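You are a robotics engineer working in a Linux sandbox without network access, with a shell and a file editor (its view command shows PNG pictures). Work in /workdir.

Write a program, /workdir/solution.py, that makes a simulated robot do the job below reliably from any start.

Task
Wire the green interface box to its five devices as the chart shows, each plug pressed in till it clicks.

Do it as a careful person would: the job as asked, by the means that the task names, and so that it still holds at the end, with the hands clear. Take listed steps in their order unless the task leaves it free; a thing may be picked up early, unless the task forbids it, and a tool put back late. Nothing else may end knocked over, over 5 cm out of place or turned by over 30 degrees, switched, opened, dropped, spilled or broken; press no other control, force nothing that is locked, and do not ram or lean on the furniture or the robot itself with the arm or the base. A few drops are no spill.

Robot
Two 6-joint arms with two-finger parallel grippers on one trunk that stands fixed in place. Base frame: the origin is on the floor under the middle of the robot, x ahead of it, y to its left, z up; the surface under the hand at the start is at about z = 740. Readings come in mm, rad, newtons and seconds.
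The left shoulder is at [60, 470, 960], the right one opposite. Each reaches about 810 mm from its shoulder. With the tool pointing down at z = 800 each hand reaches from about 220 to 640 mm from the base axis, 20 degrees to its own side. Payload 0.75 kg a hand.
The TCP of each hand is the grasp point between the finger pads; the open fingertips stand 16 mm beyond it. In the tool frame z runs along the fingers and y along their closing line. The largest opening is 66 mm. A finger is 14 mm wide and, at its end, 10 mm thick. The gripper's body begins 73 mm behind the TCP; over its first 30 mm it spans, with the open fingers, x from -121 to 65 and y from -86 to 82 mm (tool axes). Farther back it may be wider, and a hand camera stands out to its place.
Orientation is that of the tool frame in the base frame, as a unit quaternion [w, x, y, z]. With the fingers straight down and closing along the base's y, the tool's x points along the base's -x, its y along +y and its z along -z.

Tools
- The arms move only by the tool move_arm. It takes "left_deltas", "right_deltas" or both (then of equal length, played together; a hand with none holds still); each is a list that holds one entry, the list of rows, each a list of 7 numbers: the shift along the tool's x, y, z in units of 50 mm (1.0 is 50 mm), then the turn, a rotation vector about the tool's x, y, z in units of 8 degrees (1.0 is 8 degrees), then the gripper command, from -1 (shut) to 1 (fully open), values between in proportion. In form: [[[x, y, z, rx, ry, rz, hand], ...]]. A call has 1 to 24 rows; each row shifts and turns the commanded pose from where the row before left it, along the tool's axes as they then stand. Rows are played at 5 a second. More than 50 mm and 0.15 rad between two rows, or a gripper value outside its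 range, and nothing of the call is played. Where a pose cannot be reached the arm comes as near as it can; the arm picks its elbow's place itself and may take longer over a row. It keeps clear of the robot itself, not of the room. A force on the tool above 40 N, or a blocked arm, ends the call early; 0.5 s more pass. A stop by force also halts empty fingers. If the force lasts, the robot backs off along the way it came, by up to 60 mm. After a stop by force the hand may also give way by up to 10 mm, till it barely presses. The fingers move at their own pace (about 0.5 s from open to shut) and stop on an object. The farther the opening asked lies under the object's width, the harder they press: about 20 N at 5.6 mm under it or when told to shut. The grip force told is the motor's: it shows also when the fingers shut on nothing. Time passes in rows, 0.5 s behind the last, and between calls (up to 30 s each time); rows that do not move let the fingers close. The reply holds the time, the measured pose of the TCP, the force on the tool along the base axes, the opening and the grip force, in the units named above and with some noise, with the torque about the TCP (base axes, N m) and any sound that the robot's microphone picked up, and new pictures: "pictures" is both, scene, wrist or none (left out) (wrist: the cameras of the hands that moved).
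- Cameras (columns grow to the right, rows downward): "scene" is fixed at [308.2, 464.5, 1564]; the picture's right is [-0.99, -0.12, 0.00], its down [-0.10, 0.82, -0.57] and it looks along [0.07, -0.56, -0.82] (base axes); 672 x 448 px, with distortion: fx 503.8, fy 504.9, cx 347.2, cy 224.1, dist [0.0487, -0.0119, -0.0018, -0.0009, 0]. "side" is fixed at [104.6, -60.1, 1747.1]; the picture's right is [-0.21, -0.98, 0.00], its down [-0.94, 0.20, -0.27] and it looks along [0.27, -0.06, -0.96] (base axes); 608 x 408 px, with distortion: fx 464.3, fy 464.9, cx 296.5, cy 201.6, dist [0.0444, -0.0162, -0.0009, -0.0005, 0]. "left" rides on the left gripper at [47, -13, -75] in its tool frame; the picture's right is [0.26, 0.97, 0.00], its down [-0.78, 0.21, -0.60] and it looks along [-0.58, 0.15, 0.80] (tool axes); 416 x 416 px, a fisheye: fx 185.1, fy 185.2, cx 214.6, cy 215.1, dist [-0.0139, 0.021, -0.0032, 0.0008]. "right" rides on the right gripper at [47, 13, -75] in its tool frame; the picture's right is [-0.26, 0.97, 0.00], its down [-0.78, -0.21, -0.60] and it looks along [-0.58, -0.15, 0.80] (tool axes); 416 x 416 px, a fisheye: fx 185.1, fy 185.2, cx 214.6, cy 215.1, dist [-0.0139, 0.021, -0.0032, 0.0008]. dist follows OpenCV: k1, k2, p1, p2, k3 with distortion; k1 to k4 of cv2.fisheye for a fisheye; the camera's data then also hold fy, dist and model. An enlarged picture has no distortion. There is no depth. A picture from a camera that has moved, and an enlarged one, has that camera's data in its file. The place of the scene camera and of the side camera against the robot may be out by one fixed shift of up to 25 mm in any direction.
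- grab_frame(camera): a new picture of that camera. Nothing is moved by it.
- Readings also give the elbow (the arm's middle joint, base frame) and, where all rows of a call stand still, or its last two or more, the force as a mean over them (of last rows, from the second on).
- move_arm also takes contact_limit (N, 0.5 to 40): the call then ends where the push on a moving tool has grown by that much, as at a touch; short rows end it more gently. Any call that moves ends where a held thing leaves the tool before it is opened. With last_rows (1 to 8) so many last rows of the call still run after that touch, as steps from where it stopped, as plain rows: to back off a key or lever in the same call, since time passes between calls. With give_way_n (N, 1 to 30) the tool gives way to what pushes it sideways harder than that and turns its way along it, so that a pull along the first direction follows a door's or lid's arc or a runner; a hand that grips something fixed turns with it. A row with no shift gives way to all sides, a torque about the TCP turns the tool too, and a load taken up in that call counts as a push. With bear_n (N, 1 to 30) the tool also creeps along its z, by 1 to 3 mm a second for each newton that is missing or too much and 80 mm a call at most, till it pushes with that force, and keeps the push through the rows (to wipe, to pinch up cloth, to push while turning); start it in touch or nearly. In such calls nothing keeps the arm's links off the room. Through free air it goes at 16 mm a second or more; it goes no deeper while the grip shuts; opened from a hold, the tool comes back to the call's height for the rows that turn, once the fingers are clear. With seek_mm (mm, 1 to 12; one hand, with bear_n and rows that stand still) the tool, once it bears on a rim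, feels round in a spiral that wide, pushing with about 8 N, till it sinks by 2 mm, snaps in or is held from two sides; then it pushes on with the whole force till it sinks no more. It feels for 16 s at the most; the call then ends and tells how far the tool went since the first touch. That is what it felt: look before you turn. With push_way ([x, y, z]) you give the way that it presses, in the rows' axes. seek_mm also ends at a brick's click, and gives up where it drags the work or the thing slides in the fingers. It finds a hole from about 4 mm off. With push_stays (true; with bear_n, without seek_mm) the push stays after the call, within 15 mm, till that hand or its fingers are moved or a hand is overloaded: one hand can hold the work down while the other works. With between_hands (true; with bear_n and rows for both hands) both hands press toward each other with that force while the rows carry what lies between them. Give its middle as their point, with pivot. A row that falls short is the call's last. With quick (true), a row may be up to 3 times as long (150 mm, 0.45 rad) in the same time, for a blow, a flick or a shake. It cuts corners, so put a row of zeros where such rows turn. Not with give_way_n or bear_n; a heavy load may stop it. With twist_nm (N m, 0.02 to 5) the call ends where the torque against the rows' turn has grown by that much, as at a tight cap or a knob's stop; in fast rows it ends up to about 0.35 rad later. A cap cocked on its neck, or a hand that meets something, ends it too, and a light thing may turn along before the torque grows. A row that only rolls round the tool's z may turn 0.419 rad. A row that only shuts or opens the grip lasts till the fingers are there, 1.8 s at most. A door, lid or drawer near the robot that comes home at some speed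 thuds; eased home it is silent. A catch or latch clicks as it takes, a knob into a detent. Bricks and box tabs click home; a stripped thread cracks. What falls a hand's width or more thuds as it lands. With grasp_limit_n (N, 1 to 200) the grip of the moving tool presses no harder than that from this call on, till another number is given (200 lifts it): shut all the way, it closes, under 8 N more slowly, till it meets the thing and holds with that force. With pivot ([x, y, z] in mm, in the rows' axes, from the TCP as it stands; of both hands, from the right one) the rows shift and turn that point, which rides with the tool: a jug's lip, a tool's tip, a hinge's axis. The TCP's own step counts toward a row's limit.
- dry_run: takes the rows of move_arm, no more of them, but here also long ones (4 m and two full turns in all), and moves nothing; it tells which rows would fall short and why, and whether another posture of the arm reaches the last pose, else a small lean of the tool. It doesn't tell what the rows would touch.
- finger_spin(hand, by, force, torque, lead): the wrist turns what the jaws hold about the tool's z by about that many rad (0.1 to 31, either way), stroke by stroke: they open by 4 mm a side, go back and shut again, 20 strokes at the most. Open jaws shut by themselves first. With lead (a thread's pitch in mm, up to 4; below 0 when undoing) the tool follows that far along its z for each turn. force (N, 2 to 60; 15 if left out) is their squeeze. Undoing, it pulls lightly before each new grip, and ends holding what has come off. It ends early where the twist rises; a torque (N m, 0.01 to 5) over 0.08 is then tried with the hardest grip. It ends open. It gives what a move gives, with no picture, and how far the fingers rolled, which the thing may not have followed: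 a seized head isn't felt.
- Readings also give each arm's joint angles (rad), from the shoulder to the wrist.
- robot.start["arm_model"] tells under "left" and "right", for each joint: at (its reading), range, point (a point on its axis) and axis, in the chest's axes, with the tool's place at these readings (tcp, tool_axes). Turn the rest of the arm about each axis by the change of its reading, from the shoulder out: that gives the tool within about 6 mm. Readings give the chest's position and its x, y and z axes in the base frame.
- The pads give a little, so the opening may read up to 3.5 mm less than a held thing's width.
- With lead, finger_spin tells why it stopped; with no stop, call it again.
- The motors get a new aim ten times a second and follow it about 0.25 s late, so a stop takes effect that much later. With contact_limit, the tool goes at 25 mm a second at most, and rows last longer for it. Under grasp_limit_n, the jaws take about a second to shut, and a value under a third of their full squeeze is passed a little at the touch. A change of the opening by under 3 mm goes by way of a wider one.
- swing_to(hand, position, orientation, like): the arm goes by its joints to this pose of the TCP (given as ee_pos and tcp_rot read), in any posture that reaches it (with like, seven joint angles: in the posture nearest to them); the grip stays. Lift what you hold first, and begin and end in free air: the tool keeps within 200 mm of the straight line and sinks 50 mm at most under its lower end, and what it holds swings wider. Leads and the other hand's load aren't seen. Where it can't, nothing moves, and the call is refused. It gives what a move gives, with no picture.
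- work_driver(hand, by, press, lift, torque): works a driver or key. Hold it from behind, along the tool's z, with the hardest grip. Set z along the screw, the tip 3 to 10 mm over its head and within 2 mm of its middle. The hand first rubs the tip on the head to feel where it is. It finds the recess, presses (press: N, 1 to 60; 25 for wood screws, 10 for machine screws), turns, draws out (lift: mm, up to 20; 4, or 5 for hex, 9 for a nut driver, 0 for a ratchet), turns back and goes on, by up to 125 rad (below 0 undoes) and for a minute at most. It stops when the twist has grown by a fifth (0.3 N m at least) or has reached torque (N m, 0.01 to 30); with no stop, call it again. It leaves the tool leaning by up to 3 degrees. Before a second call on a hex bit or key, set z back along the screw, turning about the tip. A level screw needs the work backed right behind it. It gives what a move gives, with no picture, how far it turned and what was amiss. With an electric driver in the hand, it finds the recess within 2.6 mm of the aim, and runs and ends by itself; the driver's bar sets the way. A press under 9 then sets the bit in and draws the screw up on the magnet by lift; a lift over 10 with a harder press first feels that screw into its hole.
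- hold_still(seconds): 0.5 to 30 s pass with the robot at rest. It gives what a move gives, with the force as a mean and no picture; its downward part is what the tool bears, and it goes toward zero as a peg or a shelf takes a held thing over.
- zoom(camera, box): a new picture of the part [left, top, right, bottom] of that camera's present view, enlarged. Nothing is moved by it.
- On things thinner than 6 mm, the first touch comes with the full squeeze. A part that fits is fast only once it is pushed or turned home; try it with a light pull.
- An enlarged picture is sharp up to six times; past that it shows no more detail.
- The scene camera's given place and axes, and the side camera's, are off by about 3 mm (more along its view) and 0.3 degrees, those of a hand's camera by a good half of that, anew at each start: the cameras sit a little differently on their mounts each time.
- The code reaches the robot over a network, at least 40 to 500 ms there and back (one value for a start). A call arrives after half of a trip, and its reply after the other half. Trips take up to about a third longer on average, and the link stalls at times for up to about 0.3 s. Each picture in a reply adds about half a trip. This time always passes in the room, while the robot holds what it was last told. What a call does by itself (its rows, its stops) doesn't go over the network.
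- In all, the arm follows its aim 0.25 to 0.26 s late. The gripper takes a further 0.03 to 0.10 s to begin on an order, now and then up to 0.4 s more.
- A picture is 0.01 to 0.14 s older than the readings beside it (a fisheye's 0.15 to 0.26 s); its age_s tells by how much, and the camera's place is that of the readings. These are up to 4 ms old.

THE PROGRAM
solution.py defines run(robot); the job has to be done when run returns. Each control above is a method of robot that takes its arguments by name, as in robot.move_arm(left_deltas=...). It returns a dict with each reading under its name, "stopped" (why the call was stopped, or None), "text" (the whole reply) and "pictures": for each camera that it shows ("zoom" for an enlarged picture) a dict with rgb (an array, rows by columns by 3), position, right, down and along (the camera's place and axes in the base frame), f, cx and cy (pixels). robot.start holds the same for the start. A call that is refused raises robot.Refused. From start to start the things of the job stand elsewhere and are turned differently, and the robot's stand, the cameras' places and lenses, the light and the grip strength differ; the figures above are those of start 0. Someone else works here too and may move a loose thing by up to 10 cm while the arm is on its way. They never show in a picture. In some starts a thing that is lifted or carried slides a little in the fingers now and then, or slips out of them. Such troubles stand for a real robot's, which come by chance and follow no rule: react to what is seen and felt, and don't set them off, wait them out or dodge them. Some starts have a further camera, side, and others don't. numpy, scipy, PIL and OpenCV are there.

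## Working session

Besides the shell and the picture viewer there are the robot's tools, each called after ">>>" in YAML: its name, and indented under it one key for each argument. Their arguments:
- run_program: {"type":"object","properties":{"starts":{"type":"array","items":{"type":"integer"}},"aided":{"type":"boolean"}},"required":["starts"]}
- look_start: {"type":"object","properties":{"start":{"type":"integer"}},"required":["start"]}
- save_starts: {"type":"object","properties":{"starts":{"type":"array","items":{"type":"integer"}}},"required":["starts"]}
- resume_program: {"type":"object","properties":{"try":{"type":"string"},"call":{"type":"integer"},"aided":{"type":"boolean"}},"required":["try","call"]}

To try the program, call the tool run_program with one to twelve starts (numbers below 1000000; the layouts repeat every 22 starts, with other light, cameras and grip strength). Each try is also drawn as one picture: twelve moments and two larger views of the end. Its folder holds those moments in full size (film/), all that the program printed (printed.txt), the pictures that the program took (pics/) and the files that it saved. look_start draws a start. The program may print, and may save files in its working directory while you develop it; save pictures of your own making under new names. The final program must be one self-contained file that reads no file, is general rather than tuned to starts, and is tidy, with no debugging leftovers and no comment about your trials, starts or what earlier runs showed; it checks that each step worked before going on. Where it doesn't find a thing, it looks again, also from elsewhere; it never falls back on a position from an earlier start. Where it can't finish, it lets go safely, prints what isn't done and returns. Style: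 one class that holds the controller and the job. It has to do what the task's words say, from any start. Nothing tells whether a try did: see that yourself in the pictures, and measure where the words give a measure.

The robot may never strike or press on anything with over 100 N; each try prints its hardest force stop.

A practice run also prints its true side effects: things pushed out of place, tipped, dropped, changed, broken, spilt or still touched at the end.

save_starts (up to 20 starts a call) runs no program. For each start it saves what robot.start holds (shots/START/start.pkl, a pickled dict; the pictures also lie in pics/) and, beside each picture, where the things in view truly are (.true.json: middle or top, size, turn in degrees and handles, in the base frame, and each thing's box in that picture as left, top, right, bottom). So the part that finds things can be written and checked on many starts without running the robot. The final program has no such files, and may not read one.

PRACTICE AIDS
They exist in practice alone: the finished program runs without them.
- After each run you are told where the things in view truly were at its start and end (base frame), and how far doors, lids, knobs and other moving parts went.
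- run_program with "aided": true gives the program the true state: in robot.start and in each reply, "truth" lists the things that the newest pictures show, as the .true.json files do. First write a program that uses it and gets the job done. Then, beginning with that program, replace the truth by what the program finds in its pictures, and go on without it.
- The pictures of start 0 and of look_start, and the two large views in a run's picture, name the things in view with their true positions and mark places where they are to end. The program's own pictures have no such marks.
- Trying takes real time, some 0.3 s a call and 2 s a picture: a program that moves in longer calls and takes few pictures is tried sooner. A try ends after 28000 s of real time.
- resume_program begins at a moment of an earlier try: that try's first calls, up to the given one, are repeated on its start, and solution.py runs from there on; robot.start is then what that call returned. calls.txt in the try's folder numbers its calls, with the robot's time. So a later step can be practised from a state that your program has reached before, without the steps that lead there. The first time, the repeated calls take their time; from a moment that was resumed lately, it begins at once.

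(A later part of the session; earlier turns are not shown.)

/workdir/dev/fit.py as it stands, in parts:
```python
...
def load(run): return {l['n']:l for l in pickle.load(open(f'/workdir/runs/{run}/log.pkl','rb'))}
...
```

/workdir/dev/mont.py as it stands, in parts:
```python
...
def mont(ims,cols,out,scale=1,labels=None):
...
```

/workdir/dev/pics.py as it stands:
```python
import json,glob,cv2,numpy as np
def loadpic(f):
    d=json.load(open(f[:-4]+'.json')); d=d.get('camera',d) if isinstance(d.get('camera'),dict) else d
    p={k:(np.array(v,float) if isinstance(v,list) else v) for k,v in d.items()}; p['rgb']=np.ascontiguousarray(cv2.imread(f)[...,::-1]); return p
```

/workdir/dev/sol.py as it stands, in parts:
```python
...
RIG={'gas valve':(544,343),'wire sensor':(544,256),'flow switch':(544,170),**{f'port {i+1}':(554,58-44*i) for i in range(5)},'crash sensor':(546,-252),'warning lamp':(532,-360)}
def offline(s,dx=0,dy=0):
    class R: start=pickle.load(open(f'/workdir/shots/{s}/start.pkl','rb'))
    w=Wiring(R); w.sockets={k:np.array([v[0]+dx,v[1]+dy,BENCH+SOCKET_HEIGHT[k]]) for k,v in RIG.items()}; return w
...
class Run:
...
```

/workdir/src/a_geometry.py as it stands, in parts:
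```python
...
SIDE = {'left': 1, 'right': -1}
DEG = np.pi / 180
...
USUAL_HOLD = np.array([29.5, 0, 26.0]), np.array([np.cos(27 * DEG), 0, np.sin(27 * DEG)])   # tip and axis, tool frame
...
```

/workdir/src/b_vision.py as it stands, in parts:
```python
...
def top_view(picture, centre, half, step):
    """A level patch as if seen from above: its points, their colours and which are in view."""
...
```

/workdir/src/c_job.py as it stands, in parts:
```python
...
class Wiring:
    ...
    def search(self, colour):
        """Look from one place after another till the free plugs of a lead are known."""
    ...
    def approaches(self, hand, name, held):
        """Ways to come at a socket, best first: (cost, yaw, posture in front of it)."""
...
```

View /workdir/runs/017_start9/film.png

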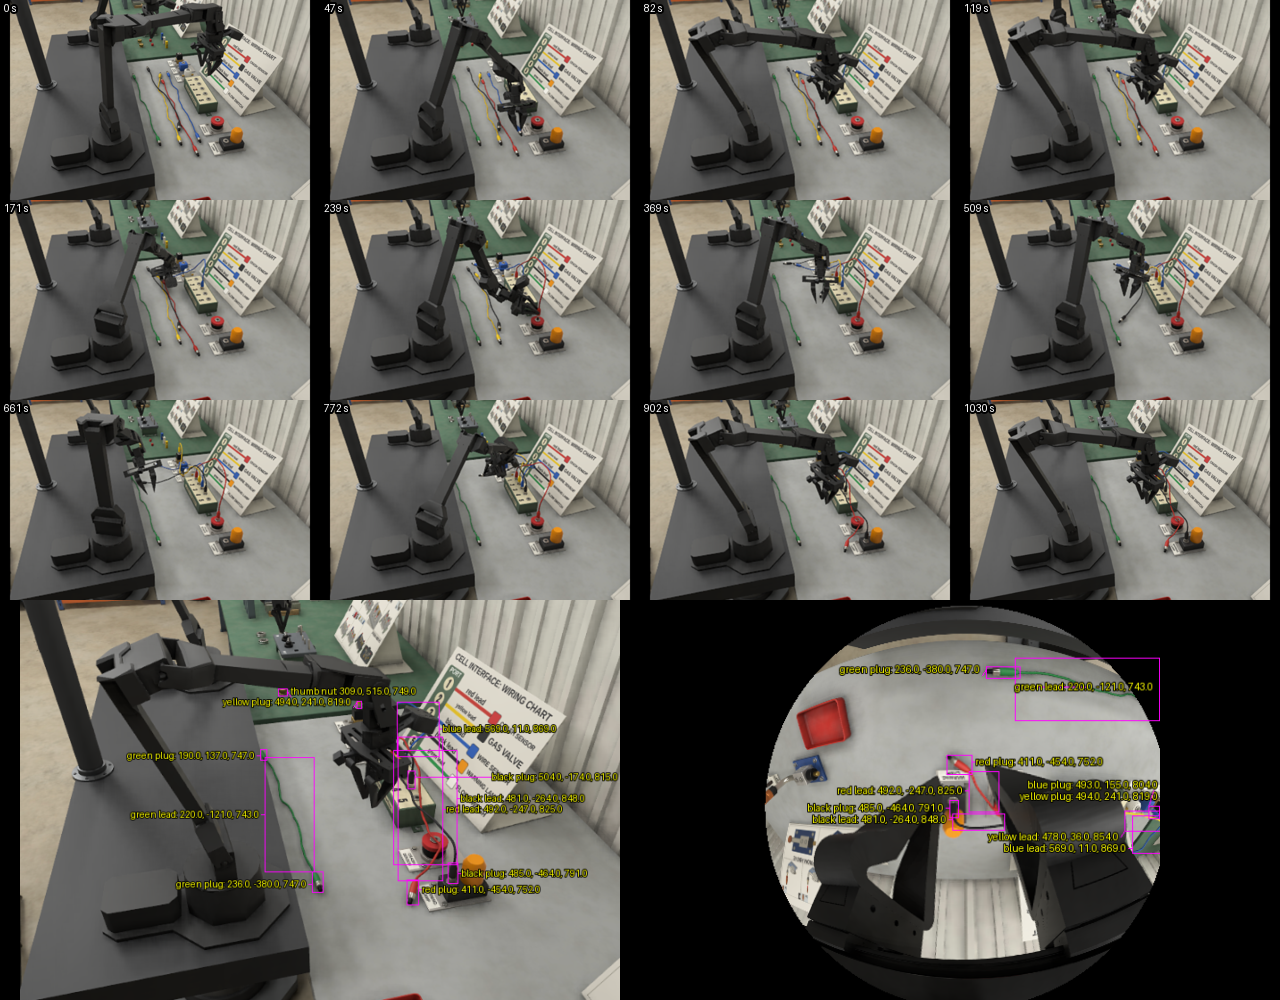

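```bash
cd /workdir; awk '$1>=620 && $1<=690' runs/017_start9/dev.txt | grep -v 'miss' | cut -c1-190 | head -90
```

```text
620 move r p [264.8  70.  759.4] F [-5, -15, 10] w 24.2 
621 move r p [264.8  69.3 758.8] F [-4, -13, 10] w 13.3 
622 move r p [263.1  69.9 792.7] F [4, 7, -5] w 13.3 
623     fit_plug #202 q0.81 at [224.8  75.7 777.6] d[-0.1 -0.7  0.8] turn 0.2 pitch -1
624 move r p [262.1  69.  863. ] F [0, 2, -5] w 13.3 
624 PICKED [31.  -0.6 27.6] 22.0 w 13.3
624 INSERT right black warning lamp
625 swin r p [355.4 -22.5 838.4] F [10, 11, -4] w 13.3 
626 swin r p [ 423.3 -121.4  847. ] F [11, 6, -5] w 13.3 
627 swin r p [ 470.8 -233.4  859.8] F [9, 4, -4] w 13.3 
628 swin r p [ 453.9 -273.5  869.5] F [-5, 2, 2] w 13.3 stopped (right hand): the arm was blocked; the commanded pose is now the measured one stops so far: 1 stopped (right hand): the arm wa
628 SETBACK the right arm was stopped: stopped (right hand): the arm was blocked; the commanded pose is now the measured one
629 move r p [ 455.5 -272.3  871.5] F [-3, 3, -3] w 13.3  stops so far: 1
630 move r p [ 453.4 -269.5  887.6] F [7, 4, -13] w 13.3  stops so far: 1
630 LAY black warning lamp
631 swin r p [ 362.6 -338.5  874.8] F [7, 2, -6] w 13.3  heard: pop stops so far: 1
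632 swin r p [ 287.1 -296.3  860.7] F [-4, -1, 2] w 13.5  stops so far: 1
633 swin r p [ 239.  -337.7  840.1] F [-5, -2, 1] w 13.5  stops so far: 1
634 swin r p [ 274.  -416.3  848.8] F [-4, -2, 1] w 13.4  stops so far: 1
635 move r p [ 276.3 -415.5  771.6] F [2, 1, 3] w 13.4  stops so far: 1
636 move r p [ 279.1 -415.1  760.6] F [-4, -2, 4] w 13.4  stops so far: 1
637 move r p [ 279.6 -414.7  760.2] F [-1, 0, 4] w 27.7  stops so far: 1
638 move r p [ 287.7 -406.9  788.9] F [-1, -1, -5] w 27.7  stops so far: 1
639 move r p [ 301.9 -389.8  872.8] F [-1, -1, -6] w 27.7  stops so far: 1
639 CONNECT black t=795
640 swin r p [ 323.6 -414.7  959.8] F [6, 1, 1] w 27.7  stops so far: 1
641     find_plugs #203 bla82(352,-339,-83) bla23(563,-441,15) bla19(417,-465,165) bla17(497,-401,-75)
641 PICK right black [ 351.7 -339.2] -83 cost 0.3 tilt 21 lean 0 [ 0.8  0.3  1.9 -0.3  1.2 -0.8]
642 swin r p [ 337.2 -268.7  855.3] F [-6, -6, 1] w 27.7  stops so far: 1
643 move r p [ 338.1 -268.   855.3] F [-5, -5, 1] w 24.5  stops so far: 1
644     find_plugs #204 bla88(354,-338,-83) bla43(350,-287,-38) bla18(344,-241,165) bla15(352,-234,15)
645     fit_plug #205 q0.77 at [ 353.4 -337.5  745.7] d[-0.3  0.4 -1.6] turn 5.6 pitch -5
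646 move r p [ 345.1 -279.6  809.6] F [0, 1, 4] w 24.5  stops so far: 1
647     fit_plug #206 q0.81 at [ 353.7 -337.2  745.2] d[ 0.3  0.3 -0.5] turn 0.1 pitch -5
648 move r p [ 347.1 -294.4  776.6] F [0, 2, 3] w 24.5  stops so far: 1
649     fit_plug #207 q0.84 at [ 353.3 -337.1  743.9] d[-0.4  0.1 -1.4] turn 0.1 pitch -5
650 move r p [ 347.2 -298.1  762.2] F [-1, 1, 4] w 24.5  stops so far: 1
651 move r p [ 347.6 -300.6  757.6] F [-4, 0, 11] w 24.9  stops so far: 1
652 move r p [ 345.6 -301.1  757.3] F [-4, 1, 14] w 13.7  stops so far: 1
653 move r p [ 347.9 -302.2  797.4] F [0, 2, -6] w 13.6  stops so far: 1
654     fit_plug #208 q0.82 at [ 355.5 -337.8  784.6] d[ 1.  -0.7  0.7] turn 1.1 pitch -6
655 move r p [ 346.7 -303.2  866.7] F [0, 0, -6] w 13.6  stops so far: 1
655 PICKED [30.6 -0.9 25.7] 27.5 w 13.6
655 INSERT right black warning lamp
656 swin r p [ 316.  -342.6  839.2] F [-6, 0, 2] w 13.6  stops so far: 1
657 swin r p [ 397.5 -389.4  875.9] F [-3, 1, 4] w 13.6  stops so far: 1
658 swin r p [ 442.9 -407.5  875.4] F [6, -2, -5] w 13.6  stops so far: 1
659 swin r p [ 453.  -472.1  858.1] F [4, 0, -6] w 13.6  stops so far: 1
660     find_socket_again #209 [5. 2.]
661     fit_ring #210 q0.76 at [ 492.1 -462.4  778.7] d[-2.4  0.1  1.7] n[-1.4 -0.2]
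662 move r p [ 481.1 -467.5  842.3] F [-4, 1, 5] w 13.6  stops so far: 1
663     fit_plug #211 q0.72 at [ 489.7 -464.6  802.7] d[-0.3 -0.   0.2] turn 0.3 pitch -90
663     fit_ring #211 q0.81 at [ 492.4 -462.5  778. ] d[ 0.3 -0.1 -0.8] n[-1.7 -0.2]
663       GAUGE across [-4.  -1.6] h 25.6 tilt [-0.1 -1.1] held [30.5 -0.8 25.4] 27.2
664 move r p [ 483.4 -466.7  828.8] F [-6, 0, 4] w 13.6  stops so far: 1
665     fit_plug #212 q0.71 at [ 493.2 -463.6  789.8] d[ 0.1  0.1 -0. ] turn 0.1 pitch -88
665     fit_ring #212 q0.76 at [ 492.3 -462.4  777.9] d[-0.   0.1 -0.1] n[-1.7 -0.1]
665       GAUGE across [-1.  -0.8] h 12.4 tilt [-0.1  0. ] held [30.5 -0.8 25.5] 27.1
666 move r p [ 485.4 -465.8  823.2] F [-5, 1, 6] w 13.6  stops so far: 1
667     fit_plug #213 q0.73 at [ 495.  -462.5  784.1] d[0.1 0.2 0. ] turn 0.5 pitch -88
667     fit_ring #213 q0.75 at [ 492.2 -462.5  777.7] d[-0.1 -0.  -0.2] n[-1.6 -0.1]
667       GAUGE across [1.1 0.4] h 6.9 tilt [-0.5  0.5] held [30.4 -0.6 25.7] 27.6
668 move r p [ 484.6 -465.4  820.7] F [1, 1, 4] w 13.6  stops so far: 1
669     fit_plug #214 q0.75 at [ 494.1 -462.2  781.5] d[ 0.1 -0.1 -0. ] turn 0.2 pitch -88
669     fit_ring #214 q0.76 at [ 492.2 -462.3  777.5] d[-0.   0.2 -0.2] n[-1.7 -0.2]
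669       GAUGE across [0.5 0.4] h 4.6 tilt [-0.   0.7] held [30.4 -0.8 25.7] 27.5
670 move r p [ 484.1 -465.6  814.8] F [-4, 0, 7] w 13.6  stops so far: 1
671 move r p [ 484.2 -465.6  813.8] F [-4, 2, 5] w 13.6  stops so far: 1
672 move r p [ 484.1 -465.7  813.3] F [-5, 4, 8] w 13.6  stops so far: 1
673 move r p [ 484.1 -465.4  812.4] F [0, 2, 6] w 13.6  stops so far: 1
674     fit_plug #215 q0.74 at [ 493.  -462.5  773. ] d[-0.9 -0.2 -0.1] turn 2.3 pitch -90
674     fit_ring #215 q0.80 at [ 492.1 -462.6  777.4] d[-0.2 -0.3 -0.1] n[-1.8 -0.2]
674       GAUGE across [-1.1  0.5] h -3.7 tilt [ 0.4 -1.8] held [30.9 -0.6 25. ] 25.3
675 move r p [ 484.2 -465.7  811.6] F [1, 2, 8] w 13.6  stops so far: 1
676 move r p [ 484.1 -465.8  811.1] F [3, 2, 9] w 13.6  stops so far: 1
677     fit_plug #216 q0.72 at [ 493.2 -462.2  772. ] d[-0.  0. -0.] turn 0.2 pitch -90
677     fit_ring #216 q0.78 at [ 492.3 -462.4  777.4] d[ 0.2  0.2 -0.1] n[-1.8 -0.3]
677       GAUGE across [-1.3  0.2] h -4.9 tilt [ 0.2 -2. ] held [30.9 -0.5 25. ] 25.1
678 move r p [ 484.2 -465.5  811. ] F [4, 4, 10] w 13.6  stops so far: 1
679 move r p [ 483.9 -465.5  810.5] F [7, 4, 7] w 13.7  stops so far: 1
680 move r p [ 483.8 -465.4  810.5] F [12, 2, 9] w 13.6  stops so far: 1
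681 move r p [ 483.3 -465.6  809.8] F [11, 1, 8] w 13.6  stops so far: 1
682 move r p [ 482.8 -465.7  809.6] F [12, 2, 12] w 13.7  stops so far: 1
683 move r p [ 482.7 -465.9  809.4] F [11, 3, 13] w 13.6  stops so far: 1
684 move r p [ 481.3 -466.7  806.5] F [11, 3, 11] w 13.7  heard: snap stops so far: 1
685     fit_plug #217 q0.64 at [ 493.7 -462.   767.3] d[4.2 1.5 0.3] turn 5.4 pitch -86
685     fit_ring #217 q0.75 at [ 492.2 -462.4  777.4] d[-0.1  0.   0. ] n[-1.9 -0.2]
685       GAUGE across [-0.7  0.5] h -9.4 tilt [-1.2  2.2] held [28.7 -0.9 28.8] 30.4
686 move r p [ 481.  -466.8  806.1] F [2, 0, -3] w 13.7  stops so far: 1
686 PRESSED True
```

```bash
cd /workdir/dev; cat > lay.py <<'E'
from sol import *
for s in range(22):
    T={}
    for f in glob.glob(f'/workdir/shots/{s}/pics/*.true.json')+glob.glob(f'/workdir/shots/{s}/*.true.json'):
        d=json.load(open(f)); d=d if isinstance(d,list) else d.get('things',d)
        for t in d:
            T[(t['name'],tuple(t.get('middle',t.get('top'))))]=t
    pl={}
    for (n,p),t in T.items():
        if 'plug' in n: pl.setdefault(n.split()[0],[]).append(p)
    box=[p for (n,p) in T if 'box' in n and 'interface' in n]
    print(s,[ (round(b[0]),round(b[1])) for b in box],' '.join(f"{c[:3]}"+''.join(f'({p[0]:.0f},{p[1]:.0f})' for p in sorted(v,key=lambda p:p[1])) for c,v in sorted(pl.items(),key=lambda kv:-np.mean([p[0] for p in kv[1]]))))
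E
python3 lay.py
```

```text
Traceback (most recent call last):
  File "/workdir/dev/lay.py", line 7, in <module>
    T[(t['name'],tuple(t.get('middle',t.get('top'))))]=t
                 ~~~~~^^^^^^^^^^^^^^^^^^^^^^^^^^^^^^
TypeError: 'NoneType' object is not iterable
```

```bash
cd /workdir; ls shots/9 shots/9/pics; python3 -c "
import json;d=json.load(open('shots/9/pics/000_scene.true.json'));print(str(d)[:900])"
```

```text
shots/9:
pics
start.pkl

shots/9/pics:
000_left.json
000_left.png
000_left.true.json
000_right.json
000_right.png
000_right.true.json
000_scene.json
000_scene.png
000_scene.true.json
000_side.json
000_side.png
000_side.true.json
{'time_s': 0.0, 'things': [{'name': 'yellow lead', 'centre': [321.0, -137.0, 743.0], 'corners': [[319.0, -372.0, 747.0], [319.0, -372.0, 747.0], [343.0, 95.0, 747.0], [343.0, 95.0, 747.0]], 'top_z': 748.0, 'box': [331, 173, 377, 303]}, {'name': 'yellow plug', 'centre': [350.0, 118.0, 747.0], 'size': [15.0, 15.0, 53.0], 'yaw': 156.0, 'tilt': 90, 'foot_top_z': [740.0, 755.0], 'box': [332, 162, 340, 175]}, {'name': 'yellow plug', 'centre': [319.0, -397.0, 747.0], 'size': [15.0, 15.0, 53.0], 'yaw': 173.0, 'tilt': 90, 'foot_top_z': [740.0, 755.0], 'box': [373, 303, 386, 327]}, {'name': 'blue lead', 'centre': [397.0, -140.0, 743.0], 'corners': [[397.0, 95.0, 747.0], [397.0, -375.0, 747.0], [397.0, -375.0, 747.0], [397.0, 95.0, 747.0]], 'top_z': 748.0, 'box': [356, 170, 418, 298]}, {'name': 'blue plug', 'centre': [397.0, 120.0, 747.0], 'size': [15.0, 15.0, 53.0], 'yaw': 2.0, 'tilt': 90, 'foot_t
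```

```bash
cd /workdir/dev; sed -i "s/t.get('middle',t.get('top'))/t.get('centre',t.get('top',[0,0,0]))/" lay.py; python3 lay.py
```

```text
0 [] blu(447,-400)(447,120) red(386,-309)(423,208) yel(369,-396)(369,124) gre(347,-296)(345,223) bla(292,-411)(331,107)
1 [] blu(441,-225)(442,294) red(418,-135)(392,383) yel(349,-299)(345,220) bla(316,-158)(300,360) gre(262,-239)(353,268)
2 [] blu(447,-400)(447,120) yel(424,-473)(419,46) red(399,-383)(373,135) bla(335,-370)(326,149) gre(261,-372)(281,147)
3 [] blu(445,-302)(448,217) red(405,-278)(391,241) yel(388,-355)(361,164) bla(308,-248)(300,271) gre(255,-322)(283,196)
4 [] blu(448,-325)(440,194) red(385,-251)(394,268) yel(365,-412)(354,106) bla(334,-204)(347,315) gre(296,-290)(259,228)
5 [] blu(393,-412)(393,108) red(370,-300)(314,184) yel(359,-482)(308,34) bla(281,-259)(379,247) gre(235,-482)(211,36)
6 [] blu(447,-300)(447,220) red(416,-246)(405,273) yel(369,-296)(369,224) bla(347,-221)(343,298) gre(269,-271)(269,248)
7 [] blu(418,-357)(450,160) red(379,-312)(366,199) bla(322,-170)(404,340) yel(381,-199)(332,318) gre(269,-254)(272,265)
8 [] blu(446,-235)(443,284) yel(437,-324)(352,182) red(386,-231)(384,287) bla(345,-265)(340,254) gre(271,-229)(279,290)
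9 [] blu(397,-400)(397,120) red(365,-466)(350,54) yel(319,-397)(350,118) bla(339,-315)(298,199) gre(236,-380)(208,138)
10 [] blu(442,-304)(452,215) red(424,-159)(448,360) bla(333,-200)(399,310) yel(371,-357)(346,159) gre(295,-237)(264,281)
11 [] blu(441,-318)(447,201) red(397,-285)(414,234) yel(374,-372)(376,147) bla(304,-275)(323,243) gre(302,-432)(258,85)
12 [] blu(451,-319)(454,200) red(416,-222)(437,296) yel(409,-364)(379,155) bla(335,-293)(344,226) gre(288,-236)(297,283)
13 [] blu(455,-318)(449,201) red(421,-306)(402,213) yel(368,-269)(370,250) bla(318,-348)(318,172) gre(259,-207)(289,307)
14 [] red(423,-151)(445,365) blu(444,-292)(296,175) yel(365,-236)(367,284) bla(320,-176)(312,340) gre(301,-262)(293,252)
15 [] blu(448,-325)(441,194) red(404,-334)(391,185) yel(370,-258)(359,261) gre(379,-444)(261,57) bla(309,-295)(267,217)
16 [] blu(450,-229)(449,290) red(411,-263)(416,256) yel(368,-268)(366,252) bla(336,-178)(298,340) gre(282,-386)(292,133)
17 [] blu(449,-267)(444,252) red(425,-228)(404,290) yel(416,-387)(376,131) bla(336,-188)(276,325) gre(275,-203)(329,314)
18 [] blu(453,-243)(455,276) red(420,-243)(397,275) yel(369,-372)(378,148) bla(336,-167)(410,346) gre(292,-323)(290,196)
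19 [] blu(445,-229)(442,290) red(424,-91)(429,428) yel(366,-183)(370,336) bla(325,-247)(334,272) gre(262,-147)(283,372)
20 [] blu(447,-300)(447,220) red(406,-216)(388,303) yel(336,-353)(364,165) bla(322,-270)(353,249) gre(275,-210)(290,309)
21 [] red(395,-214)(436,303) blu(439,-392)(385,122) yel(385,-350)(403,168) bla(341,-243)(389,275) gre(282,-196)(300,323)
```

```bash
cd /workdir/dev; cat > lay2.py <<'E'
from sol import *
import sys
ims=[];lab=[]
for s in map(int,sys.argv[1:]):
    st=pickle.load(open(f'/workdir/shots/{s}/start.pkl','rb'))
    p=st['pictures'].get('side') or st['pictures']['scene']
    pts,im,seen=top_view(p,np.array([400,0,745.]),(210,520),1.3)
    ims.append(np.clip(im[::-1,::-1,::-1],0,255).astype(np.uint8)); lab.append(str(s))
mont(ims,2,'/workdir/out/a.png',1,lab)
E
python3 lay2.py 14 7 5 21 15 8 17 18
```

```text
(no output)
```

View /workdir/out/a.png

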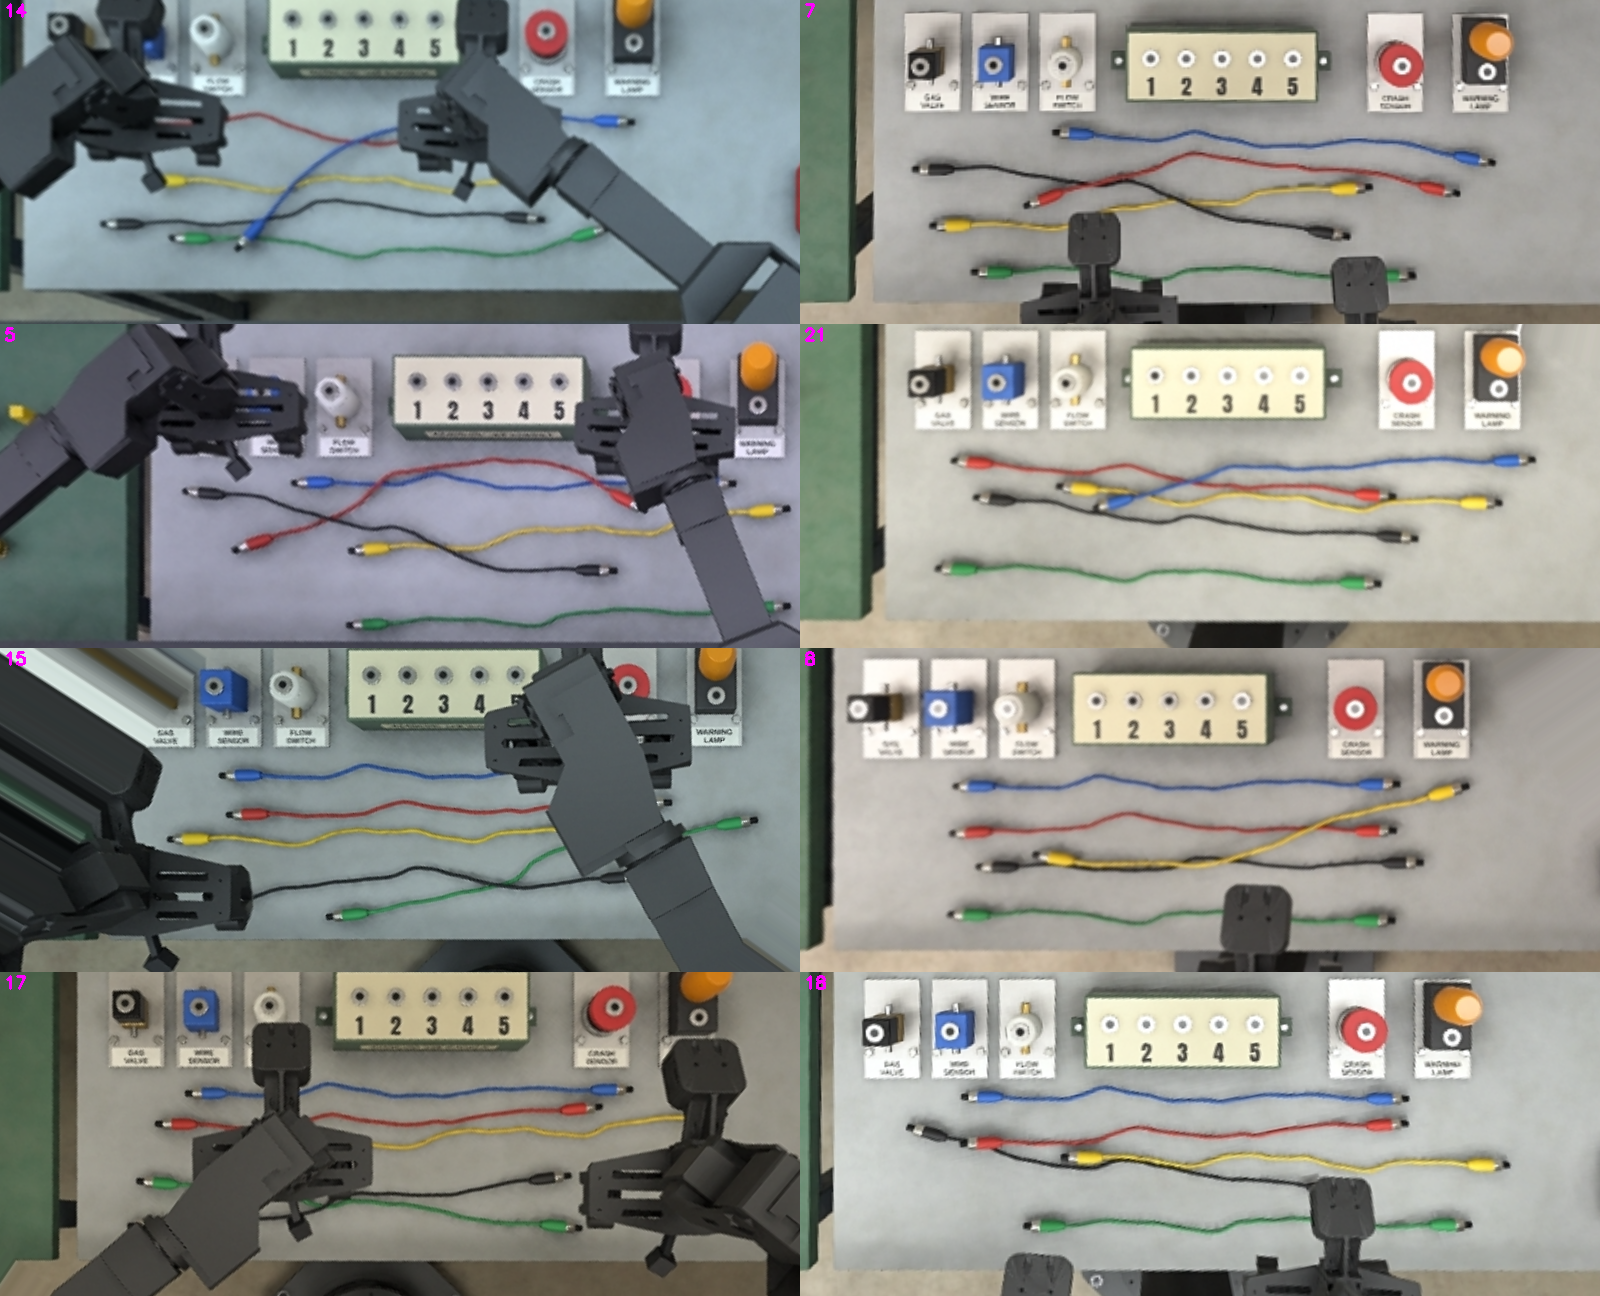

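```bash
cd /workdir; awk '$1>=315 && $1<=327' runs/017_start9/dev.txt | cut -c1-330 | grep -v fit_; grep -h -o 'heard: [a-z ,]*' runs/01[4-7]*/dev.txt | sed 's/ stops.*//' | sort | uniq -c; grep -h -E 'short|would' runs/01[4-7]*/dev.txt | cut -c1-300 | head -5
cd dev; cat > slide.py <<'E'
import re,glob,sys,numpy as np
for d in sorted(sum((glob.glob(f'/workdir/runs/{a}*') for a in sys.argv[1:]),[])):
    out=[];h=None
    for l in open(d+'/dev.txt'):
        m=re.search(r'PICKED \[(.*?)\] (\S+)',l)
        if m: h=np.array([*map(float,m[1].split()),float(m[2])])
        m=re.search(r'GAUGE.*held \[(.*?)\] (\S+)',l)
        if m and h is not None:
            g=np.array([*map(float,m[1].split()),float(m[2])]); dd=g-h; h=None; out.append(f'{dd[0]:.0f},{dd[2]:.0f},{dd[3]:.0f}')
    print(d.split('/')[-1],' | '.join(out))
E
python3 slide.py 014 015 016 017
```

```text
315 move r p [ 232.1 -320.5  853.5] F [0, -1, 2] w 23.4 
316     find_plugs #102 gre74(247,-403,-83)
318 move r p [ 239.5 -338.2  805.6] F [1, 2, 4] w 23.4 
318       miss [-0.6  0.9 -0.3]
320 move r p [ 240.8 -348.8  785.5] F [0, 1, 4] w 23.4 
320       miss [-0.3  5.8 12.4]
322 move r p [ 240.6 -348.7  785.1] F [0, 1, 3] w 23.4 
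322       miss [-0.8 12.5 24.9]
322 SETBACK something bars the way to the green plug
323 move r p [ 241.3 -339.1  806.8] F [1, -2, -6] w 23.4 
324 move r p [ 242.2 -337.5  808.4] F [-2, -2, -3] w 27.1 
325 move r p [ 247.8 -310.   854.5] F [0, -2, -6] w 27.1 
325       miss [ 6.4 13.5 19.5]
326 move r p [ 247.6 -291.   913.8] F [0, 0, -4] w 27.1 
326       miss [ 7.7  4.6 -4.2]
326 CONNECT black t=395
327 swin r p [ 323.  -341.8  959.2] F [7, 3, 1] w 27.1 
      1 heard: pop
     53 heard: snapTraceback (most recent call last):
  File "/workdir/dev/slide.py", line 4, in <module>
    for l in open(d+'/dev.txt'):
             ~~~~^^^^^^^^^^^^^^
FileNotFoundError: [Errno 2] No such file or directory: '/workdir/runs/014_start0/dev.txt'
```

```bash
cd /workdir/dev; python3 slide.py 015 016 017; sed -n '318,326p' ../runs/017_start9/calls.txt | cut -c1-250; python3 - <<'E'
from sol import *
r=Run('017_start9')
for l in r.log:
    if l[0]=='move' and 318<=l[1]<=327: print(l[1],l[3]['right_ee_pos'],l[4][:3,3], l[3]['right_joint angles'])
E
```

```text
015_start6 0,-0,-1 | 1,0,-3 | 0,0,-1
016_start4 0,0,-1 | 0,0,-3 | -0,0,-1 | 0,0,-2
016_start6 0,-0,-1 | 0,-0,-3 | 2,-2,-5 | 0,0,-2 | 0,-0,-1 | 0,-0,-3 | 0,0,-2 | 0,-1,-1 | 0,0,-2
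017_start0 0,-0,-1 | 0,0,-0 | 0,-0,-0 | 0,-0,-1 | -0,0,-1 | 0,-0,-0 | 0,0,-1 | -0,0,-1 | 0,-0,-1
017_start4 0,-0,-0 | 0,0,-2 | 0,0,-1 | 0,0,-0 | 0,0,-1 | -0,1,-0 | 0,-0,0 | 0,0,-1 | 1,-1,-2 | -0,0,-2
017_start8 0,-0,-1 | 0,0,-0 | 0,0,-1 | 0,0,0 | 0,0,-0 | 0,0,-1 | 0,-0,-1 | -0,0,0 | 0,0,-1 | -0,0,-0
017_start9 0,-0,-1 | 2,-0,-4 | 0,0,-2 | 0,-0,-1 | 2,-0,-3 | 0,-0,-2 | -0,-0,-2 | -0,-0,-0
318 385.9 s move_arm
319 386.1 s zoom
320 387.8 s move_arm
321 388.0 s zoom
322 389.4 s move_arm
323 390.4 s move_arm
324 391.7 s move_arm
325 393.3 s move_arm
326 394.8 s move_arm
318 [238.8, -341.0, 806.2] [ 240.7 -342.6  806.7] [0.911, 0.223, 0.0, 2.37, -0.391, 0.958, -0.389]
320 [240.0, -351.6, 786.2] [ 242.  -358.8  774.3] [0.88, 0.283, 0.0, 2.396, -0.424, 0.878, -0.363]
322 [239.8, -351.5, 785.8] [ 240.2 -371.1  749.7] [0.88, 0.284, 0.0, 2.398, -0.424, 0.876, -0.361]
323 [240.6, -341.9, 807.4] [ 244.3 -353.6  777.1] [0.904, 0.229, 0.0, 2.36, -0.391, 0.972, -0.382]
324 [241.5, -340.3, 809.0] [ 244.3 -353.6  777.1] [0.906, 0.227, 0.0, 2.353, -0.387, 0.981, -0.382]
325 [247.3, -312.9, 854.9] [ 249.8 -326.   825.7] [0.951, 0.147, 0.0, 2.236, -0.34, 1.173, -0.412]
326 [247.3, -293.8, 914.1] [ 249.2 -308.1  885.8] [0.993, 0.063, 0.0, 2.101, -0.312, 1.403, -0.45]
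327 [321.1, -344.1, 958.0] [ 249.2 -308.1  885.8] [0.489, -0.201, 0.0, 2.142, -0.061, 1.143, 0.279]
```

```bash
cd /workdir; ls runs/013_start4/pics | grep png | tr '\n' ' '; cd dev; python3 - <<'E'
from sol import *
ims=[];lab=[]
for s in (2,4,5,8,11,13):
    fs=[f for f in sorted(glob.glob(f'/workdir/runs/013_start{s}/pics/*.png')) if '/000_' not in f]
    for f in fs[-2:]:
        im=cv2.imread(f); ims.append(cv2.resize(im,(400,400),interpolation=cv2.INTER_AREA)); lab.append(f'{s} '+f.split('/')[-1]); 
    p=loadpic(fs[-1]); print(s,p['position'],p['along'],p['rgb'].shape)
mont(ims,4,'/workdir/out/a.png',1,lab)
E
```

```text
000_left.png 000_right.png 000_scene.png 000_side.png 003_left.png 004_zoom.png 005_right.png 006_zoom.png 010_left.png 011_zoom.png 012_right.png 013_zoom.png 2 [ 460.6 -250.4 1030.7] [ 0.7 -0.2 -0.6] (416, 416, 3)
4 [ 461.7 -250.7 1031.3] [ 0.7 -0.2 -0.6] (416, 416, 3)
5 [ 462.  -250.4 1031.5] [ 0.7 -0.2 -0.6] (416, 416, 3)
8 [ 460.6 -248.6 1031. ] [ 0.7 -0.2 -0.6] (416, 416, 3)
11 [ 461.4 -249.3 1031.2] [ 0.7 -0.2 -0.6] (416, 416, 3)
13 [ 459.7 -250.1 1031.6] [ 0.8 -0.2 -0.6] (416, 416, 3)
```

View /workdir/out/a.png

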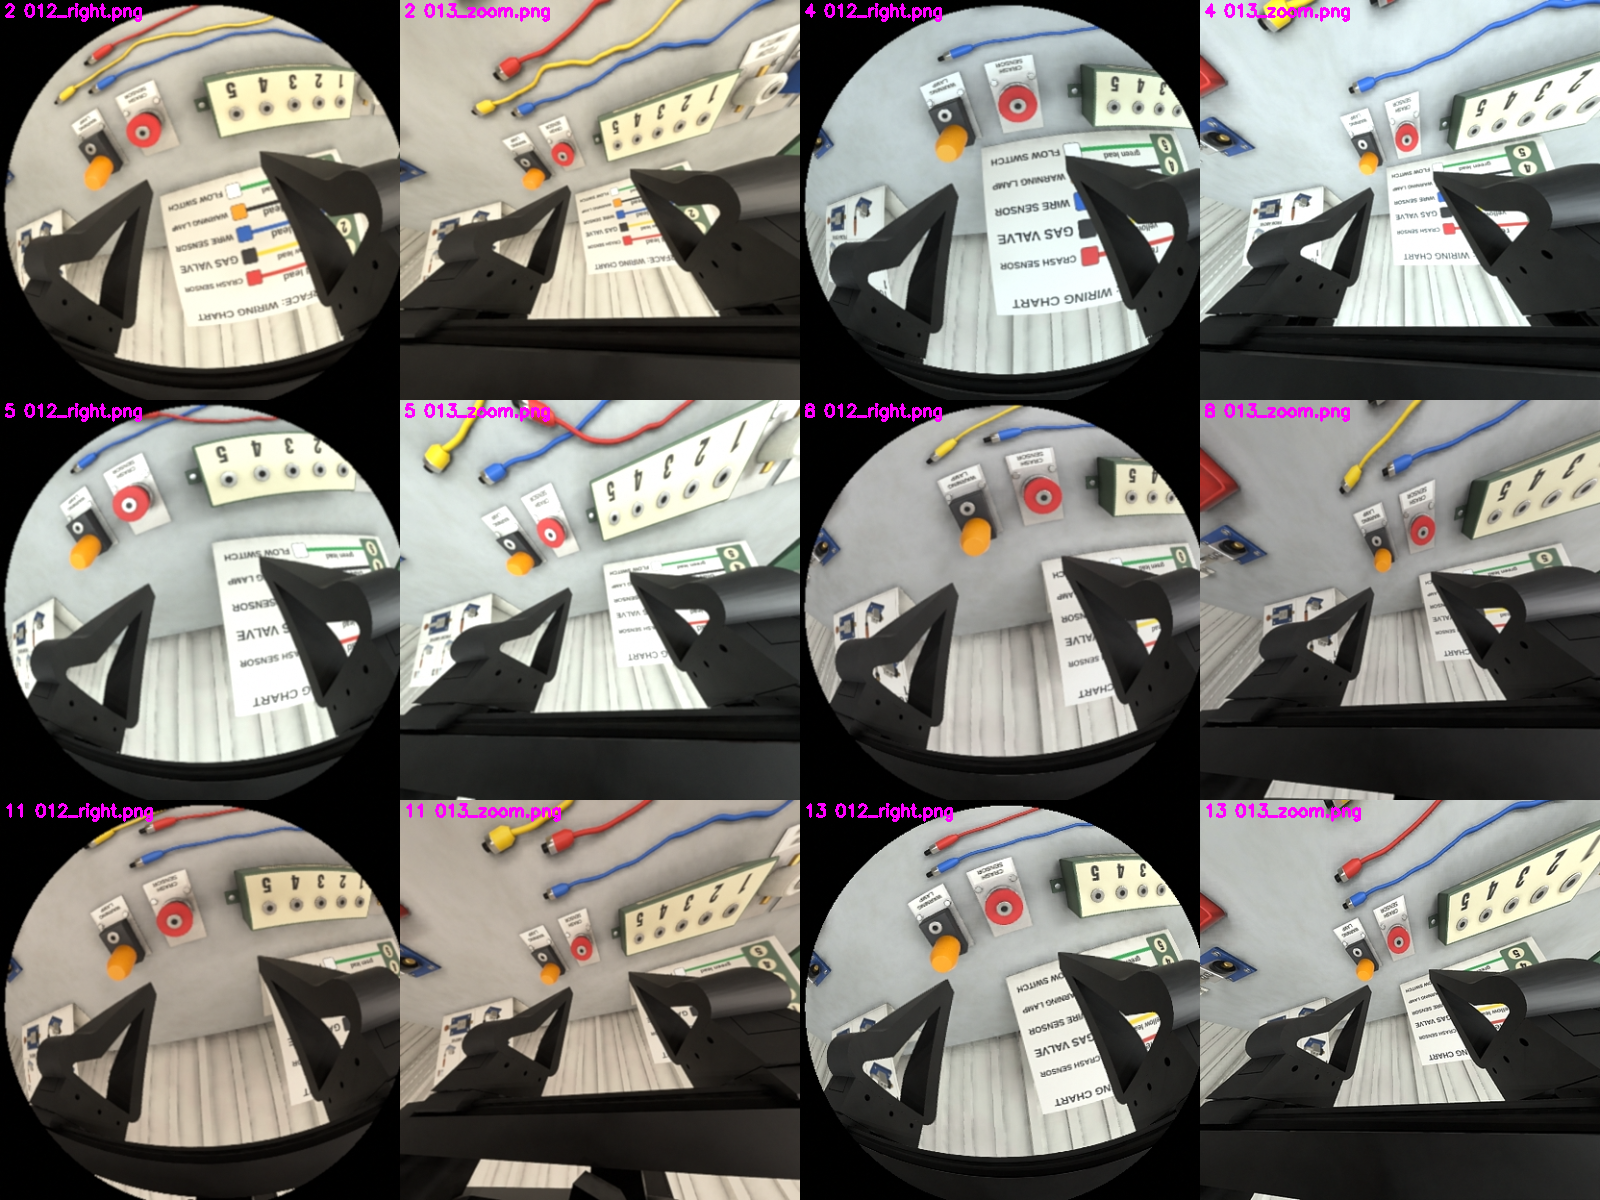

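```bash
cd /workdir; rm -rf src_v2; cp -r src src_v2; cd dev; cat > reach.py <<'E'
from sol import *
for dx,dy in ((0,0),(0,-100),(0,-50),(0,50),(-50,-100),(50,0),(0,100)):
    w=offline(0,dx,dy); print(dx,dy)
    for hand in SIDE:
        s=''
        for n in RIG:
            a=w.approaches(hand,n,USUAL_HOLD)
            if a: s+=f' {n[0]+n[-1]}:{min(x[1] for x in a)/DEG:.0f}..{max(x[1] for x in a)/DEG:.0f}({a[0][1]/DEG:.0f},{a[0][0]:.1f})'
        print('  ',hand,s)
E
python3 reach.py
```

```text
0 0
   left  ge:-40..40(16,0.2) wr:-40..40(8,0.0) fh:-40..40(0,0.0) p1:-32..16(-8,0.1) p2:-32..0(-16,0.4) p3:-32..-8(-16,0.8) p4:-32..-24(-24,1.6)
   right  p1:16..32(16,1.1) p2:8..32(16,0.7) p3:-8..32(8,0.4) p4:-16..32(8,0.0) p5:-32..24(0,0.0) cr:-40..40(-8,0.0) wp:-40..40(-24,0.4)
0 -100
   left  ge:-40..40(0,0.0) wr:-24..40(0,0.0) fh:-32..16(-8,0.0) p1:-32..-16(-16,0.9) p2:-32..-32(-32,2.7)
   right  fh:24..32(24,1.5) p1:-8..32(8,0.3) p2:-24..32(8,0.0) p3:-32..24(0,0.0) p4:-40..40(0,0.0) p5:-40..40(0,0.0) cr:-40..40(-16,0.3) wp:-40..40(-32,1.0)
0 -50
   left  ge:-40..40(8,0.0) wr:-40..40(0,0.0) fh:-24..32(0,0.0) p1:-32..0(-16,0.5) p2:-32..-8(-16,0.9) p3:-32..-32(-32,2.7)
   right  p1:0..32(16,0.6) p2:-8..32(8,0.3) p3:-24..32(8,0.0) p4:-32..24(0,0.0) p5:-40..40(0,0.0) cr:-40..40(-16,0.2) wp:-40..40(-32,0.7)
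0 50
   left  ge:-40..40(24,0.4) wr:-40..40(16,0.2) fh:-40..40(0,0.0) p1:-24..32(0,0.0) p2:-32..16(-8,0.1) p3:-32..8(-16,0.4) p4:-32..-8(-16,0.8) p5:-32..-24(-24,1.6)
   right  p2:24..32(24,1.6) p3:8..32(16,0.7) p4:-8..32(16,0.4) p5:-16..32(8,0.1) cr:-40..40(0,0.0) wp:-40..40(-16,0.2)
-50 -100
   left  ge:-40..40(8,0.0) wr:-24..40(0,0.0) fh:-32..24(0,0.0) p1:-40..-8(-16,0.6) p2:-40..-16(-24,1.1) p3:-40..-40(-40,4.3)
   right  fh:16..40(24,0.9) p1:-16..32(8,0.0) p2:-32..32(0,0.0) p3:-40..24(0,0.0) p4:-40..24(0,0.0) p5:-40..16(0,0.0) cr:-40..40(-24,0.5) wp:-40..40(-32,1.4)
50 0
   left  ge:-40..40(8,0.0) wr:-40..40(0,0.0) fh:-40..32(0,0.0) p1:-24..8(-8,0.5) p2:-24..-8(-8,0.9) p3:-32..-24(-24,2.2)
   right  p2:16..32(16,1.2) p3:0..24(8,0.7) p4:-8..24(8,0.3) p5:-24..40(8,0.2) cr:-40..40(0,0.0) wp:-40..40(-16,0.2)
0 100
   left  ge:-40..40(24,0.6) wr:-40..40(16,0.3) fh:-40..40(8,0.0) p1:-40..40(0,0.0) p2:-24..32(0,0.0) p3:-32..16(-8,0.1) p4:-32..8(-16,0.4) p5:-32..-8(-16,0.7)
   right  p3:24..32(24,1.6) p4:8..32(16,0.8) p5:-8..32(16,0.4) cr:-40..24(0,0.0) wp:-40..40(-8,0.0)
```

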